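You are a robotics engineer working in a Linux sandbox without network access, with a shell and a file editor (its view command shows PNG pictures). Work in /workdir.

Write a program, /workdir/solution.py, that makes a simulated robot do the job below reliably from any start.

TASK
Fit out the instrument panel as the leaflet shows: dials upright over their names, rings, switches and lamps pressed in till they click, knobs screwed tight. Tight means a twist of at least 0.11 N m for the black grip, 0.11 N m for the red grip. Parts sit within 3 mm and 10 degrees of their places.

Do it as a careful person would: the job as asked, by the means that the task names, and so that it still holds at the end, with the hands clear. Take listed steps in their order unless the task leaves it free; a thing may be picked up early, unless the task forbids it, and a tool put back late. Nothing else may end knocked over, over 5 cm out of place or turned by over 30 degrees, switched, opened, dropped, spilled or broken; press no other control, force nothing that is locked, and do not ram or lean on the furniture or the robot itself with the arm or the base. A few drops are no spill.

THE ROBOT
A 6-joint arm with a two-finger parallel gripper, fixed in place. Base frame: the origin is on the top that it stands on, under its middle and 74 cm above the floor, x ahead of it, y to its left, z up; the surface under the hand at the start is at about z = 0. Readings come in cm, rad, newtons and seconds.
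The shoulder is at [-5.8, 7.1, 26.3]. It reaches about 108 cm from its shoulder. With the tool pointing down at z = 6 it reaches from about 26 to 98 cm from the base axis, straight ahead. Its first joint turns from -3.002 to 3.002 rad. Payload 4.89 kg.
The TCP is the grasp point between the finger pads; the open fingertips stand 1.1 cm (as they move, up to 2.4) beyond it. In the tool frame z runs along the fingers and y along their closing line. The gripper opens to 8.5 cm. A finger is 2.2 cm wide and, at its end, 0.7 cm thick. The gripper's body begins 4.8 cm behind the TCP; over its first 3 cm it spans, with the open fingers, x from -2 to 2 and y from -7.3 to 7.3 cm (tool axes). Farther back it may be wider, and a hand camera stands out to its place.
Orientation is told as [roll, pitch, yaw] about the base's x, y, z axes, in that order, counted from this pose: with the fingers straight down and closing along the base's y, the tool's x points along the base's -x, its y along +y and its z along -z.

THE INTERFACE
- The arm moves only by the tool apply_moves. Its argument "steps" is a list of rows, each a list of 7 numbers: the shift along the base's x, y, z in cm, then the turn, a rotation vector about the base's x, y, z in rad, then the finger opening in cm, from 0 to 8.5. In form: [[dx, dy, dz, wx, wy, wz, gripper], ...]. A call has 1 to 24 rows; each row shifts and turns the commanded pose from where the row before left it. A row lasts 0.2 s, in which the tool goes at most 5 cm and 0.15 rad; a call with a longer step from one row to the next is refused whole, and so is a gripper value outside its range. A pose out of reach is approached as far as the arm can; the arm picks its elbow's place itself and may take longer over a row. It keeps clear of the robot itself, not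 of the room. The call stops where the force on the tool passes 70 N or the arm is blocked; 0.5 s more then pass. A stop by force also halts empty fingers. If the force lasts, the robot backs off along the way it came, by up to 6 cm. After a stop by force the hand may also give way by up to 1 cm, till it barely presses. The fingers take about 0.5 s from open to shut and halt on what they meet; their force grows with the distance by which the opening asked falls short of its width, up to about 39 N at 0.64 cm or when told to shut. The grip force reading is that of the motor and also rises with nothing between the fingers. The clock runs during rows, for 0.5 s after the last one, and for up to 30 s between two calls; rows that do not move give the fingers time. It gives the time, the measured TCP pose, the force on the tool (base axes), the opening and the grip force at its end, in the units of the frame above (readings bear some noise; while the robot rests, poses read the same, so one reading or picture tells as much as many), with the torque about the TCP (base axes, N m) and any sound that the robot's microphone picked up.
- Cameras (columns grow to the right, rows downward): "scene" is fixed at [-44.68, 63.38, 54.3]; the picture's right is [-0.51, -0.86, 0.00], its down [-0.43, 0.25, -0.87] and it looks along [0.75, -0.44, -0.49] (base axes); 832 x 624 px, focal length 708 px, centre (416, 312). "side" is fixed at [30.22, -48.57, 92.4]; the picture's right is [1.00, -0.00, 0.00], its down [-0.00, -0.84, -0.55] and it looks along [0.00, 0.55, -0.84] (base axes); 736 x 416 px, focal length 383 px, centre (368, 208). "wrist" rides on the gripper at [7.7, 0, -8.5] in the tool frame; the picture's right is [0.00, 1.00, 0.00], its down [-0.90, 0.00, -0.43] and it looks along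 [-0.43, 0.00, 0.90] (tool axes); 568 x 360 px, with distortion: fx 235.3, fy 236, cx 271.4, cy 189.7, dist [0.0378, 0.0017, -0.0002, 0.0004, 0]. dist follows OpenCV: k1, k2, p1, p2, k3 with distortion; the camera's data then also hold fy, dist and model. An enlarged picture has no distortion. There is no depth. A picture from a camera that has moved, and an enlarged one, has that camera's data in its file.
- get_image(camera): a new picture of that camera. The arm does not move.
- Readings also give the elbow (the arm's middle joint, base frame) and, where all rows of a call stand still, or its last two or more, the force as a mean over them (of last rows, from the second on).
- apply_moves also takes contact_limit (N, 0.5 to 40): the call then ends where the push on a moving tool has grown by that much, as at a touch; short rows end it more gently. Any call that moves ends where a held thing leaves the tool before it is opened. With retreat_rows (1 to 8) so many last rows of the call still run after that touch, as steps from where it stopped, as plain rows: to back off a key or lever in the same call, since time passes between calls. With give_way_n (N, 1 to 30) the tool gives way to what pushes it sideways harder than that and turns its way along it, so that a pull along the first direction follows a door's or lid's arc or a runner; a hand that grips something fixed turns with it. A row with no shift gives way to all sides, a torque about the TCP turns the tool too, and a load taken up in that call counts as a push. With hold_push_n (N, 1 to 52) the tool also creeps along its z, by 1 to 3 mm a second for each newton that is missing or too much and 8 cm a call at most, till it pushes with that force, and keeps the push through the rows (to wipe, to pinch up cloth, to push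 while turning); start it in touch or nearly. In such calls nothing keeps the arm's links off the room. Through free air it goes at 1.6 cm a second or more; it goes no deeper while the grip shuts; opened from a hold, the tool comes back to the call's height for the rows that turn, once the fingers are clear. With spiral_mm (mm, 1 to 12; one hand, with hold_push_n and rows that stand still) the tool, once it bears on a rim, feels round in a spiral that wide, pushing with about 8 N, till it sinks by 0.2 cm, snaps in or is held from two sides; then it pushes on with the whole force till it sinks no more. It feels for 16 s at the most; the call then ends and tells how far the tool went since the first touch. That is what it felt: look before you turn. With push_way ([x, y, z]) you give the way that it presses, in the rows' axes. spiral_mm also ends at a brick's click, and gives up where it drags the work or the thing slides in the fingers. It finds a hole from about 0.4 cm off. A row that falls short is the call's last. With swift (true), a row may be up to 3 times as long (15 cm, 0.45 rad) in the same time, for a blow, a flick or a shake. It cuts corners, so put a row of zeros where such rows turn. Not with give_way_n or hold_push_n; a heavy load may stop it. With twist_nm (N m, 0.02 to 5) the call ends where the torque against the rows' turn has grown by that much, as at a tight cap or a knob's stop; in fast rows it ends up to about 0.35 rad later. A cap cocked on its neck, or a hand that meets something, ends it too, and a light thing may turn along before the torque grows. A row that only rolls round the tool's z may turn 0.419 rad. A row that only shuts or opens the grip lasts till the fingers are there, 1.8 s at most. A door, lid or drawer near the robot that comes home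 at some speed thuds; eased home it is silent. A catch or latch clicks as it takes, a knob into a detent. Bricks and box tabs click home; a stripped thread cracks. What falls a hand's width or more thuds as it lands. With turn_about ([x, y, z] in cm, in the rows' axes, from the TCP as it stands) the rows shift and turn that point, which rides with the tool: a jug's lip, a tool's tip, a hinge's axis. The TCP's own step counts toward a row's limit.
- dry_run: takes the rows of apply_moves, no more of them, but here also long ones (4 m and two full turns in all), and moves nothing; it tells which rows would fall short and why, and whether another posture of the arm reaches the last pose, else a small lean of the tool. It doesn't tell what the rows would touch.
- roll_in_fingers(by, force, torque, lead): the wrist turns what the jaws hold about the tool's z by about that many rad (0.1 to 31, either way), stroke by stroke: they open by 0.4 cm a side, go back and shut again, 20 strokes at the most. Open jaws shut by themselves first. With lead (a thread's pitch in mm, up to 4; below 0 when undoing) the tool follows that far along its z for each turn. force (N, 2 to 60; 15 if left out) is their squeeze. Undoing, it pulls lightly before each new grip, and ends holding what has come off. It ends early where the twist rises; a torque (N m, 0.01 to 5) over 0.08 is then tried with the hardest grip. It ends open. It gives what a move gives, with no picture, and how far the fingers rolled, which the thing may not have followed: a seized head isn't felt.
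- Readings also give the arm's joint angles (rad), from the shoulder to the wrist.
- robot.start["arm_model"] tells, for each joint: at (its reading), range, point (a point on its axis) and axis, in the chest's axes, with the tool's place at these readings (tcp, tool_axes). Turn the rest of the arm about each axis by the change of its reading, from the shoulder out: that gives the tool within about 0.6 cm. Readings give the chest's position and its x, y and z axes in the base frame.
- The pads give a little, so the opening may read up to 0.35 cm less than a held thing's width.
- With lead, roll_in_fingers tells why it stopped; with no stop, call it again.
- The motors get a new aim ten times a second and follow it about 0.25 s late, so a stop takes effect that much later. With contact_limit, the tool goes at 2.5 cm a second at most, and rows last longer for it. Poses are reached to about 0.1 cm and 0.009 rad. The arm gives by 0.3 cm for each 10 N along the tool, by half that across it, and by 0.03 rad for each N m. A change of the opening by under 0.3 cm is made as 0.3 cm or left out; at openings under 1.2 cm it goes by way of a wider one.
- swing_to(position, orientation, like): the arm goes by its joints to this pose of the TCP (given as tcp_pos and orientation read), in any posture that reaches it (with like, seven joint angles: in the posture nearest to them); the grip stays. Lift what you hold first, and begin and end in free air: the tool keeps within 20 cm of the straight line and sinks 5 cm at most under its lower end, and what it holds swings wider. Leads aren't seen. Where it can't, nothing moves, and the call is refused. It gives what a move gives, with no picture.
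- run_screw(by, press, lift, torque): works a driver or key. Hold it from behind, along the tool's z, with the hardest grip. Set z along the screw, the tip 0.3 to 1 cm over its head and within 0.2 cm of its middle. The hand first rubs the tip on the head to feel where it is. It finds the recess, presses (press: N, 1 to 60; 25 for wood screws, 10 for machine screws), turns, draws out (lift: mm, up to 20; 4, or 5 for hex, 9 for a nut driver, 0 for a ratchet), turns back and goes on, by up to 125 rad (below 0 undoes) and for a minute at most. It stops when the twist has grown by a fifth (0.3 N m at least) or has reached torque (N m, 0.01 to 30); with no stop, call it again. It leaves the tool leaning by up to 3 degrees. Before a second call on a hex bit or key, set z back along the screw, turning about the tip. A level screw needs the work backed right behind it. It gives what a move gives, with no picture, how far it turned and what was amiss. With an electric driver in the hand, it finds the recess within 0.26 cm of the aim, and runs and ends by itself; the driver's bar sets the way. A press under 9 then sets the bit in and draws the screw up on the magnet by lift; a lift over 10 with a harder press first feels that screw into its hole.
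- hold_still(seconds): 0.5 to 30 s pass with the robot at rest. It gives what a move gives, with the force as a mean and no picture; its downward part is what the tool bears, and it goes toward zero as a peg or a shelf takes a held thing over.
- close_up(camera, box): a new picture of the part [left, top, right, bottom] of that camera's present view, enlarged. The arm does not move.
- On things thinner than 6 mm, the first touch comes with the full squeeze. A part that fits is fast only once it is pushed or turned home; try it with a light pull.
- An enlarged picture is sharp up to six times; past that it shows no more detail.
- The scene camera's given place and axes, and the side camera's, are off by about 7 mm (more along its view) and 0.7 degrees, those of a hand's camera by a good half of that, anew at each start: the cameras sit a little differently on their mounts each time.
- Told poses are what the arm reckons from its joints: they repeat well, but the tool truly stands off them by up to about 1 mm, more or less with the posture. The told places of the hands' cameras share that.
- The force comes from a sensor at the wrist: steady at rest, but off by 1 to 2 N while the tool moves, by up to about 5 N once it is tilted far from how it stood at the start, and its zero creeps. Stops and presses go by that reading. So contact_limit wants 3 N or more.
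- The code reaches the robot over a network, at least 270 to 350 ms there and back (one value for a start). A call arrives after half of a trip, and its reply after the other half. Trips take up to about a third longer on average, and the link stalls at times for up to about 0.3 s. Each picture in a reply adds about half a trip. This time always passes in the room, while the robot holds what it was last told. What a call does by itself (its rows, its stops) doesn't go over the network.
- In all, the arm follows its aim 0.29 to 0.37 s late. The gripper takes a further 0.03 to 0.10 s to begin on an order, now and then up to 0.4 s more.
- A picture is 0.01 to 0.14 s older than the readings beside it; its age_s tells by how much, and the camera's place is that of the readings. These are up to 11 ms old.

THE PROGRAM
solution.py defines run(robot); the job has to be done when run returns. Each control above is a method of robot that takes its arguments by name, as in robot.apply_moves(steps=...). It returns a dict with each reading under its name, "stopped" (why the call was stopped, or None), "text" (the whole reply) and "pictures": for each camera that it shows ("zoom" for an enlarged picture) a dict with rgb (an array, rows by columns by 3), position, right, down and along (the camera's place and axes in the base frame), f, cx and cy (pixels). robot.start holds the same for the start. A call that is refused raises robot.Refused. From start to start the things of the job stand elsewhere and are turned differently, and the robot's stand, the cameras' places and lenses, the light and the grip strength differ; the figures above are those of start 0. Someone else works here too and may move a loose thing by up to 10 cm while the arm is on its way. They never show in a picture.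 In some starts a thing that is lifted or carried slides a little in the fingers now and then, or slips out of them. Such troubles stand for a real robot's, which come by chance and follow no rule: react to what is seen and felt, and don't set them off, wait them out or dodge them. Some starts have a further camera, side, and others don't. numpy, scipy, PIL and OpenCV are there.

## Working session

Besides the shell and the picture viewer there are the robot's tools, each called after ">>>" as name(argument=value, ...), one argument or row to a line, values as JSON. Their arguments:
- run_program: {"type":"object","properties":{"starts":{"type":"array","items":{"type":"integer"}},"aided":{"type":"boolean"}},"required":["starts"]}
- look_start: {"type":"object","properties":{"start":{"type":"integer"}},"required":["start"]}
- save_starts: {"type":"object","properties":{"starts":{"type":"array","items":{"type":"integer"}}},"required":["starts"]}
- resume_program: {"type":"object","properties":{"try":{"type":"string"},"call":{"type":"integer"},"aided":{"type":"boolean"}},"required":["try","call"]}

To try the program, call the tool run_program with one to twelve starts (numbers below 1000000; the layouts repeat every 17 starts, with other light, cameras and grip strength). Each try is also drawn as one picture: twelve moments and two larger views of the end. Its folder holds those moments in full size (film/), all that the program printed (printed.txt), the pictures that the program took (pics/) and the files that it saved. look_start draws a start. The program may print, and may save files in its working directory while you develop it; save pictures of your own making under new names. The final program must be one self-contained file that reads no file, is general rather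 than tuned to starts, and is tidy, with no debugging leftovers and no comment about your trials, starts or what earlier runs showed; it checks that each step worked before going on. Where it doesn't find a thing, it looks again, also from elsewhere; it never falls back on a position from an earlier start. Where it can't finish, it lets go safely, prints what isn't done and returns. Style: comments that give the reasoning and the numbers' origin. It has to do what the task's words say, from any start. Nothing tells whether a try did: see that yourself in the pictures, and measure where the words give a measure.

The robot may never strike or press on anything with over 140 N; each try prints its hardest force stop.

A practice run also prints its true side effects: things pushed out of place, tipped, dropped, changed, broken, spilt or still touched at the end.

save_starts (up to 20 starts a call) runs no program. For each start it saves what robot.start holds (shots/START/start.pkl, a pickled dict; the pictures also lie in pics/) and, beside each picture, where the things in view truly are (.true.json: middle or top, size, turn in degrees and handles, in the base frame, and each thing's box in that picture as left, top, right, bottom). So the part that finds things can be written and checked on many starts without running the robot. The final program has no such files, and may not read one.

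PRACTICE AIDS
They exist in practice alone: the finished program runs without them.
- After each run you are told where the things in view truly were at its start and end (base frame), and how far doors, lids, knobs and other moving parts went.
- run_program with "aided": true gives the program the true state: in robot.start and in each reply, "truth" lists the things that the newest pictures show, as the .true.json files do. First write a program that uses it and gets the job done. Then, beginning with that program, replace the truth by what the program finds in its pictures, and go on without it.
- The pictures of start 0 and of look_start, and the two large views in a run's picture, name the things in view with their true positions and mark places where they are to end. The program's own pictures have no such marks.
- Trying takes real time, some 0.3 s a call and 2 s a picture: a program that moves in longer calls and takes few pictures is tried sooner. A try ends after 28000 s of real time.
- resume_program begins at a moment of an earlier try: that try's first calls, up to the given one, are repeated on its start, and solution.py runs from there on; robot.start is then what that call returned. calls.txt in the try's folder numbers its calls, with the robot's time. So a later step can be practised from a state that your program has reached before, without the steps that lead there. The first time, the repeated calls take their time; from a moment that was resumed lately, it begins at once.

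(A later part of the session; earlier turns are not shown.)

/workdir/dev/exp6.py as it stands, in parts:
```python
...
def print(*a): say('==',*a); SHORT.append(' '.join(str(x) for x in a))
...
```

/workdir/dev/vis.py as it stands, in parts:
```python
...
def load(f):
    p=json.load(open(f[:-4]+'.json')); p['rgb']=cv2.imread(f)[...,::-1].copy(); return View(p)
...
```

```bash
cd /workdir && d=$(ls -d runs/014*1013*); cat $d/short.txt | head -120; grep -n "roll_" -A3 $d/trace.txt | cut -c1-330 | head -40
```

```text
panel [33.42561082 49.9775992 ] 4.71166396939503 [-0.28923874 -0.46495532  0.26618799 -0.00210365 -0.00367558 -0.0042681 ] 0.9088471849865952 5
parts 18 t 66.0
fuel gauge 66.0 1
  seen fuel gauge [34.47 73.53] -68 0.96 lean 0.0 1
  in hand score 0.88 0.95 at grip [-0.01 -0.03] slid [ 0.06 -0.03] turn 0.9
  seated 0.00 moved [-0.01  0.03] off [-0.01  0.02]
  check fuel gauge [0.05 0.05] 0.1 0.98
speed gauge 103.9 1
  seen speed gauge [26.58 75.37] -93 0.94 lean 0.0 1
  no grip True 0.0
  seen fuel gauge [26.37 75.68] 86 0.30 lean 0.0 1
  seen speed gauge [34.9  70.97] -88 0.96 lean 0.0 1
  in hand score 0.72 0.58 at grip [ 0.06 -0.01] slid [-0.03 -0.06] turn -0.4
  seated 0.03 moved [0.02 0.02] off [0.04 0.01]
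  check speed gauge [0.05 0.  ] -0.1 0.94
horizon gauge 165.1 1
  seen horizon gauge [33.1  83.23] -96 0.97 lean 0.0 1
  in hand score 0.93 0.91 at grip [-0.18 -0.02] slid [ 0.05 -0.01] turn 0.1
  seated 0.01 moved [0.01 0.13] off [0.01 0.03]
  check horizon gauge [ 0.   -0.05] -0.3 0.97
altitude gauge 203.4 1
  seen altitude gauge [26.16 91.84] -61 0.96 lean 0.2 1
  in hand score 0.64 0.69 at grip [-0.13 -0.02] slid [ 0.01 -0.05] turn -0.1
  seated 0.05 moved [ 0.02 -0.01] off [0.03 0.01]
  check altitude gauge [-0.05  0.05] -0.4 0.93
engine gauge 239.9 1
  seen engine gauge [15.04 80.89] -136 0.94 lean 0.0 1
  in hand score 0.85 0.90 at grip [-0.09 -0.04] slid [0. 0.] turn -0.2
  seated -0.01 moved [ 0.03 -0.01] off [0.07 0.03]
  check engine gauge [-0.05 -0.05] 0.3 0.98
bezel ring 278.9 1
  seen bezel ring [31.73 24.02] 0 0.40 lean 0.0 1
  in hand score 0.46 0.49 at grip [-0.11 -0.01] slid [-0.02 -0.04] turn -15.0
  seated 0.14 moved [0.09 0.05] off [0.1  0.02]
  pushed 0.11 False off [0.1  0.11]
  pressed 24 0.03 True
bezel ring 330.4 1
  seen bezel ring [35.48 14.63] 0 0.45 lean 0.0 1
  in hand score 0.43 0.47 at grip [-0.04 -0.05] slid [ 0.03 -0.04] turn -90.0
  seated 0.13 moved [-0.01  0.02] off [0.06 0.03]
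  pushed 0.11 False off [0.08 0.07]
  pressed 24 0.01 True
bezel ring 384.9 1
  seen bezel ring [34.36  5.76] 0 0.46 lean 0.0 1
  in hand score 0.46 0.45 at grip [-0.08 -0.03] slid [ 0.01 -0.02] turn -105.0
  seated 0.14 moved [-0.03  0.01] off [ 0.04 -0.02]
  pushed 0.11 False off [0.08 0.03]
  pressed 24 0.03 True
bezel ring 437.5 1
  seen bezel ring [19.76 15.71] 0 0.40 lean 0.0 -1
  in hand score 0.10 0.41 at grip [0.03 0.01] slid [-0.01  0.01] turn -15.0
  seated 0.13 moved [ 0.   -0.03] off [-0.01  0.03]
  pushed 0.11 False off [-0.01  0.03]
  pressed 24 0.05 True
bezel ring 505.6 -1
  seen bezel ring [17.85 25.56] 0 0.46 lean 0.0 -1
  in hand score 0.35 0.44 at grip [-0.04 -0.01] slid [0.06 0.08] turn 0.0
  seated 0.12 moved [ 0.03 -0.01] off [0.03 0.  ]
  pushed 0.09 False off [0.04 0.01]
  pressed 24 0.03 True
toggle 551.8 -1
  seen toggle [43.41 77.5 ] -90 0.84 lean 0.0 1
  in hand score 0.71 0.63 at grip [0.01 0.01] slid [ 0.   -0.02] turn 0.0
  seated 0.11 moved [0. 0.] off [0.04 0.03]
  pushed 0.09 False off [0.06 0.06]
  pressed 24 0.35 False
  pressed 37 0.27 True
toggle 623.5 1
  seen toggle [43.4  81.98] -89 0.82 lean 0.0 1
  in hand score 0.70 0.64 at grip [-0.09  0.01] slid [ 0.02 -0.04] turn 0.0
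  seated 0.12 moved [-0.02  0.01] off [ 0.01 -0.01]
  pushed 0.11 False off [0.04 0.05]
  pressed 24 0.27 True
toggle 675.3 1
  seen toggle [43.46 86.51] -90 0.65 lean 0.35 1
  in hand score 0.46 0.39 at grip [-0.18 -0.26] slid [-0.41  0.14] turn -8.6
  seated 0.13 moved [0.04 0.07] off [0.06 0.04]
  pressed 24 0.36 False
  pressed 37 0.25 True
red lens 732.1 1
  seen red lens [43.43 13.46] -90 0.81 lean 0.0 1
  in hand score 0.81 0.75 at grip [ 0.05 -0.02] slid [0.03 0.05] turn 0.0
  seated 0.50 moved [ 0.05 -0.06] off [ 0.08 -0.03]
  pushed 0.14 True off [0.12 0.01]
green lens 774.2 1
  seen green lens [43.46 22.46] -90 0.82 lean 0.0 1
  in hand score 0.78 0.71 at grip [-0.01 -0.  ] slid [ 0.05 -0.03] turn 0.0
  spiral from 0.95
  seated 0.13 moved [0.11 0.09] off [0.04 0.1 ]
  pushed 0.01 True off [0.08 0.02]
black knob 820.0 1
  seen black knob [45.95  8.5 ] -90 0.67 lean 0.0 1
  in hand score 0.72 0.86 at grip [-0.06  0.05] slid [ 0.1  -0.06] turn 0.0
  seated 0.11 moved [-0.02  0.13] off [0.06 0.11]
  rolled 37.3 sank 0.69 True
red knob 1005.5 1
  seen red knob [43.82 93.53] -90 0.80 lean -0.5 1
  set down
  seen red knob [35.5  73.96] -60 0.78 lean 0.0 1
  in hand score 0.74 0.79 at grip [-0.01  0.03] slid [ 0.05 -0.05] turn 0.0
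  seated 0.15 moved [-0.03 -0.08] off [-0.02 -0.09]
  rolled 37.5 sank 0.82 True
starter key 1224.6 1
  seen starter key [43.43 18.02] -90 0.86 lean 0.0 1
  in hand score 0.00 0.00 at grip [-0.09 -0.01] slid [0.08 0.02] turn 1.7
  seated 0.02 moved [0.02 0.03] off [0.   0.08]
576:#542 roll_ screw/fit t 919.6 p [27.95, 60.51, 8.77] o [0.005, 0.009, -1.573] F [-0.32, 0.72, -0.74] T [-0.11, -0.04, 0.0] gap 3.84 0.1 {'by': 24, 'force': 15, 'torque': 0.22, 'lead': 1.0}
577-    >> fingers rolled: 20.944
578-    >> strokes: 7
579:#543 roll_ screw/fit t 981.6 p [27.96, 60.48, 8.42] o [-0.003, -0.011, -1.576] F [-0.07, 0.64, -0.52] T [-0.1, 0.02, -0.01] gap 3.84 0.0 {'by': 24, 'force': 15, 'torque': 0.22, 'lead': 1.0}
580-    >> fingers rolled: 15.708
581-    >> strokes: 6
582:#544 roll_ screw/fit t 1004.1 p [27.95, 60.46, 8.4] o [-0.003, 0.003, 1.641] F [0.06, 0.59, -0.5] T [-0.08, 0.05, 0.0] gap 3.88 0.1 {'by': 24, 'force': 15, 'torque': 0.22, 'lead': 1.0}
583-    >> fingers rolled: 0.681
584-    >> strokes: 2
585-    >> stopped: the twist at the wrist rose to the torque asked for
--
630:#588 roll_ screw/fit t 1138.3 p [27.98, 39.5, 8.55] o [0.0, -0.003, -1.829] F [-0.39, 0.18, -0.56] T [-0.01, -0.05, 0.0] gap 3.84 0.1 {'by': 24, 'force': 15, 'torque': 0.22, 'lead': 1.0}
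631-    >> fingers rolled: 19.897
632-    >> strokes: 7
633:#589 roll_ screw/fit t 1198.6 p [27.99, 39.52, 8.24] o [-0.006, 0.0, -1.826] F [-0.47, 0.61, -0.22] T [-0.12, -0.05, -0.01] gap 3.84 0.1 {'by': 24, 'force': 15, 'torque': 0.22, 'lead': 1.0}
634-    >> fingers rolled: 15.708
635-    >> strokes: 6
636:#590 roll_ screw/fit t 1223.2 p [27.98, 39.52, 8.2] o [0.002, 0.002, 0.079] F [-0.5, 0.41, -0.42] T [-0.05, -0.08, 0.0] gap 3.88 0.1 {'by': 24, 'force': 15, 'torque': 0.22, 'lead': 1.0}
637-    >> fingers rolled: 1.902
638-    >> strokes: 3
639-    >> stopped: the twist at the wrist rose to the torque asked for
```

```bash
cd /workdir && ls pics start0/pics shots/0 shots/0/pics runs/014_start1013 | head -60; cat runs/014_start1013/printed.txt | tail -40 | cut -c1-400
```

```text
pics:

runs/014_start1013:
calls.txt
extra.pkl
film
film.png
log.pkl
pics
printed.txt
short.txt
solution.py
trace.txt

shots/0:
pics
start.pkl

shots/0/pics:
000_scene.json
000_scene.png
000_scene.true.json
000_side.json
000_side.png
000_side.true.json
000_wrist.json
000_wrist.png
000_wrist.true.json

start0/pics:
000_scene.json
000_scene.png
000_side.json
000_side.png
000_wrist.json
000_wrist.png
```

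View /workdir/runs/014_start1013/film.png

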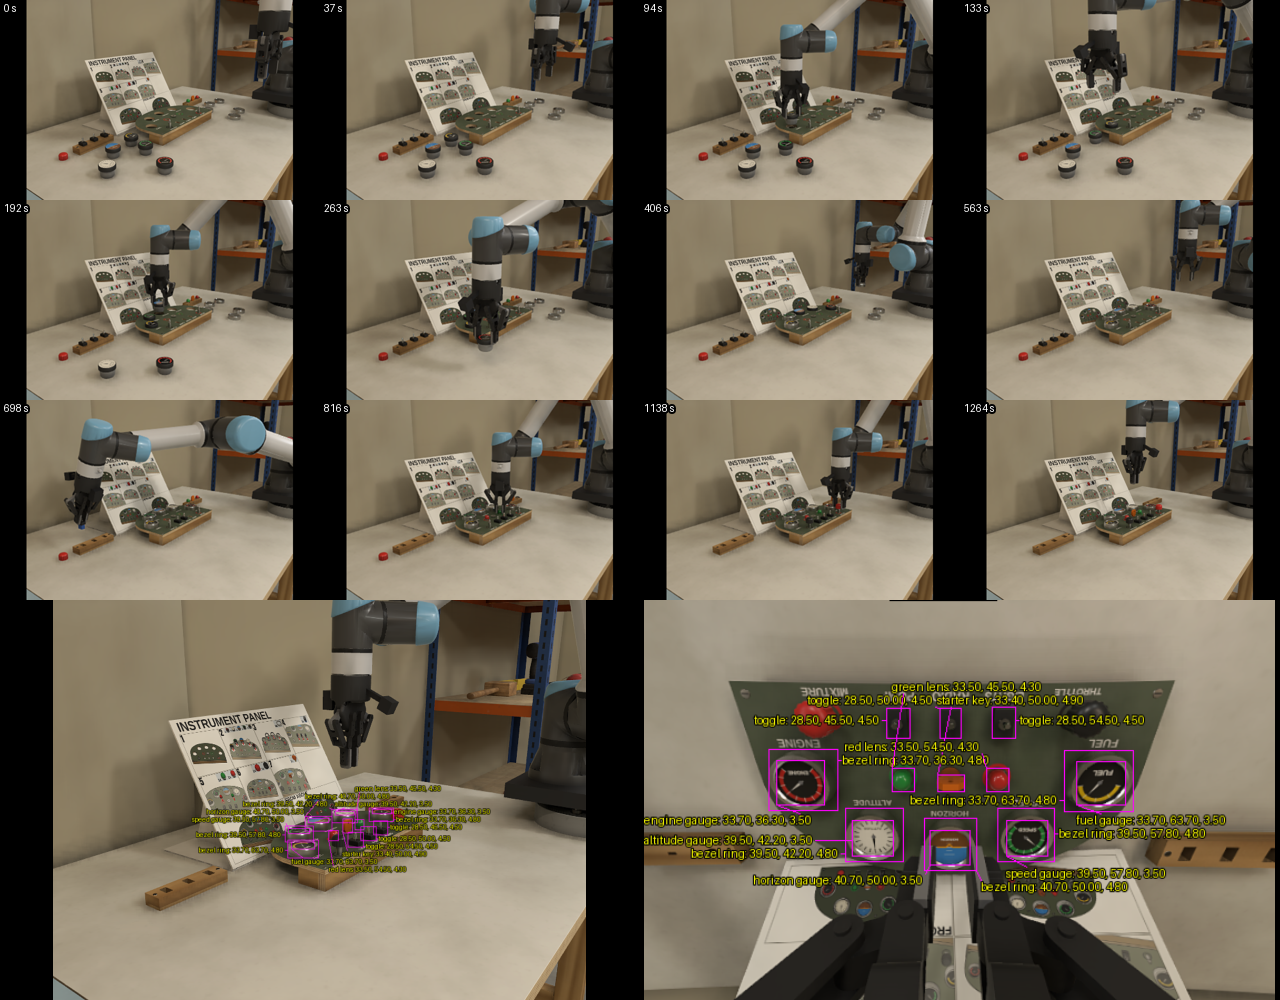

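```bash
cd /workdir && python3 -c "
import json
for c in ('scene','side'):
    T=json.load(open('shots/0/pics/000_%s.true.json'%c))
    T=T if isinstance(T,list) else T.get('things',T)
    for t in T: print(c,{k:v for k,v in t.items() if k!='box'})
" | cut -c1-200 | head -24; cat dev/lay.py; for d in runs/014*; do grep -h '^panel' $d/short.txt | cut -c1-70; done
```

```text
scene {'name': 'fuel gauge', 'centre': [17.8, 33.2, 1.7], 'size': [4.8, 4.8, 3.4], 'yaw': -15.0, 'tilt': 0, 'foot_top_z': [0.0, 3.4]}
scene {'name': 'speed gauge', 'centre': [6.8, 28.2, 1.7], 'size': [4.8, 4.8, 3.4], 'yaw': -63.0, 'tilt': 0, 'foot_top_z': [0.0, 3.4]}
scene {'name': 'horizon gauge', 'centre': [7.6, 44.9, 1.7], 'size': [4.8, 4.8, 3.4], 'yaw': -54.0, 'tilt': 0, 'foot_top_z': [0.0, 3.4]}
scene {'name': 'altitude gauge', 'centre': [-6.5, 31.5, 1.7], 'size': [4.8, 4.8, 3.4], 'yaw': 14.0, 'tilt': 0, 'foot_top_z': [0.0, 3.4]}
scene {'name': 'engine gauge', 'centre': [0.2, 38.3, 1.7], 'size': [4.8, 4.8, 3.4], 'yaw': -49.0, 'tilt': 0, 'foot_top_z': [0.0, 3.4]}
scene {'name': 'starter key', 'centre': [60.5, 1.0, 2.6], 'size': [2.4, 0.6, 4.0], 'yaw': -45.0, 'tilt': 0, 'foot_top_z': [0.6, 4.6]}
scene {'name': 'bezel ring', 'centre': [29.4, -10.7, 0.8], 'size': [5.5, 5.4, 1.6], 'yaw': -30.0, 'tilt': 0, 'foot_top_z': [0.0, 1.6]}
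scene {'name': 'bezel ring', 'centre': [46.8, -11.3, 0.8], 'size': [5.5, 5.4, 1.6], 'yaw': -19.0, 'tilt': 0, 'foot_top_z': [0.0, 1.6]}
scene {'name': 'bezel ring', 'centre': [52.5, -21.3, 0.8], 'size': [5.5, 5.4, 1.6], 'yaw': -76.0, 'tilt': 0, 'foot_top_z': [0.0, 1.6]}
scene {'name': 'bezel ring', 'centre': [47.0, 1.6, 0.8], 'size': [5.5, 5.4, 1.6], 'yaw': -44.0, 'tilt': 0, 'foot_top_z': [0.0, 1.6]}
scene {'name': 'bezel ring', 'centre': [54.9, -5.8, 0.8], 'size': [5.5, 5.4, 1.6], 'yaw': -30.0, 'tilt': 0, 'foot_top_z': [0.0, 1.6]}
scene {'name': 'toggle', 'centre': [12.0, 49.5, 2.6], 'size': [1.7, 2.4, 4.0], 'yaw': -45.0, 'tilt': 0, 'foot_top_z': [0.6, 4.6]}
scene {'name': 'toggle', 'centre': [15.2, 46.3, 2.6], 'size': [1.7, 2.4, 4.0], 'yaw': -45.0, 'tilt': 0, 'foot_top_z': [0.6, 4.6]}
scene {'name': 'toggle', 'centre': [18.4, 43.1, 2.6], 'size': [1.7, 2.4, 4.0], 'yaw': -45.0, 'tilt': 0, 'foot_top_z': [0.6, 4.6]}
scene {'name': 'red lens', 'centre': [63.6, -2.1, 2.4], 'size': [1.9, 1.9, 3.0], 'yaw': -45.0, 'tilt': 0, 'foot_top_z': [0.9, 3.9]}
scene {'name': 'green lens', 'centre': [57.3, 4.2, 2.4], 'size': [1.9, 1.9, 3.0], 'yaw': -45.0, 'tilt': 0, 'foot_top_z': [0.9, 3.9]}
side {'name': 'fuel gauge', 'centre': [17.8, 33.2, 1.7], 'size': [4.8, 4.8, 3.4], 'yaw': -15.0, 'tilt': 0, 'foot_top_z': [0.0, 3.4]}
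side {'name': 'speed gauge', 'centre': [6.8, 28.2, 1.7], 'size': [4.8, 4.8, 3.4], 'yaw': -63.0, 'tilt': 0, 'foot_top_z': [0.0, 3.4]}
side {'name': 'horizon gauge', 'centre': [7.6, 44.9, 1.7], 'size': [4.8, 4.8, 3.4], 'yaw': -54.0, 'tilt': 0, 'foot_top_z': [0.0, 3.4]}
side {'name': 'altitude gauge', 'centre': [-6.5, 31.5, 1.7], 'size': [4.8, 4.8, 3.4], 'yaw': 14.0, 'tilt': 0, 'foot_top_z': [0.0, 3.4]}
side {'name': 'engine gauge', 'centre': [0.2, 38.3, 1.7], 'size': [4.8, 4.8, 3.4], 'yaw': -49.0, 'tilt': 0, 'foot_top_z': [0.0, 3.4]}
side {'name': 'starter key', 'centre': [60.5, 1.0, 2.6], 'size': [2.4, 0.6, 4.0], 'yaw': -45.0, 'tilt': 0, 'foot_top_z': [0.6, 4.6]}
side {'name': 'bezel ring', 'centre': [29.4, -10.7, 0.8], 'size': [5.5, 5.4, 1.6], 'yaw': -30.0, 'tilt': 0, 'foot_top_z': [0.0, 1.6]}
side {'name': 'bezel ring', 'centre': [46.8, -11.3, 0.8], 'size': [5.5, 5.4, 1.6], 'yaw': -19.0, 'tilt': 0, 'foot_top_z': [0.0, 1.6]}
import pickle, json, numpy as np, glob
def truth(s):
    T={}
    for f in glob.glob(f'/workdir/shots/{s}/pics/*.true.json'):
        for t in json.load(open(f))['things']:
            T[(t['name'],tuple(t['centre']))]=t
    return list(T.values())
def frame(T):
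    k=[t for t in T if t['name']=='starter key'][0]
    a=np.radians(k['yaw']); X=np.array([np.cos(a),np.sin(a)]); Y=np.array([-X[1],X[0]])
    o=np.array(k['centre'][:2])-32*X
    return o,X,Y,a
if __name__=='__main__':
  for s in range(17):
    T=truth(s); o,X,Y,a=frame(T)
    print(s,'o',o.round(1),'yaw',np.degrees(a).round(),'n',len(T))
    out=[]
    for t in T:
        if 'gauge' in t['name'] or 'ring' in t['name']:
            c=np.array(t['centre'][:2]); r=np.linalg.norm(c-[6,0])
            out.append('%s(%.0f,%.0f|r%.0f%s)'%(t['name'][:2],c[0],c[1],r,'|%d'%((t['yaw']-np.degrees(a)+180)%360-180) if 'gauge' in t['name'] else ''))
    print('   ',' '.join(out))
panel [33.52414202  9.9727581 ] 4.710017334005934 [-0.60281207 -0.1583
panel [ 54.96874003 -28.5140685 ] 3.1401577608369076 [ 0.05439598 -0.2
panel [3.3524942e+01 3.1979513e-02] 4.715788404118428 [-0.35921441 -0.
panel [30.73410914 16.59087888] 5.498585811740748 [-0.09769668 -0.3306
panel [30.76930949 16.59114141] 5.499251890306395 [-3.23541994e-01  1.
panel [33.42561082 49.9775992 ] 4.71166396939503 [-0.28923874 -0.46495
panel [33.48341666  9.93600994] 4.7106383373103204 [ 0.17873607 -0.187
panel [30.73796918 16.59511086] 5.497253247498374 [-1.65662714e-01 -8.
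```

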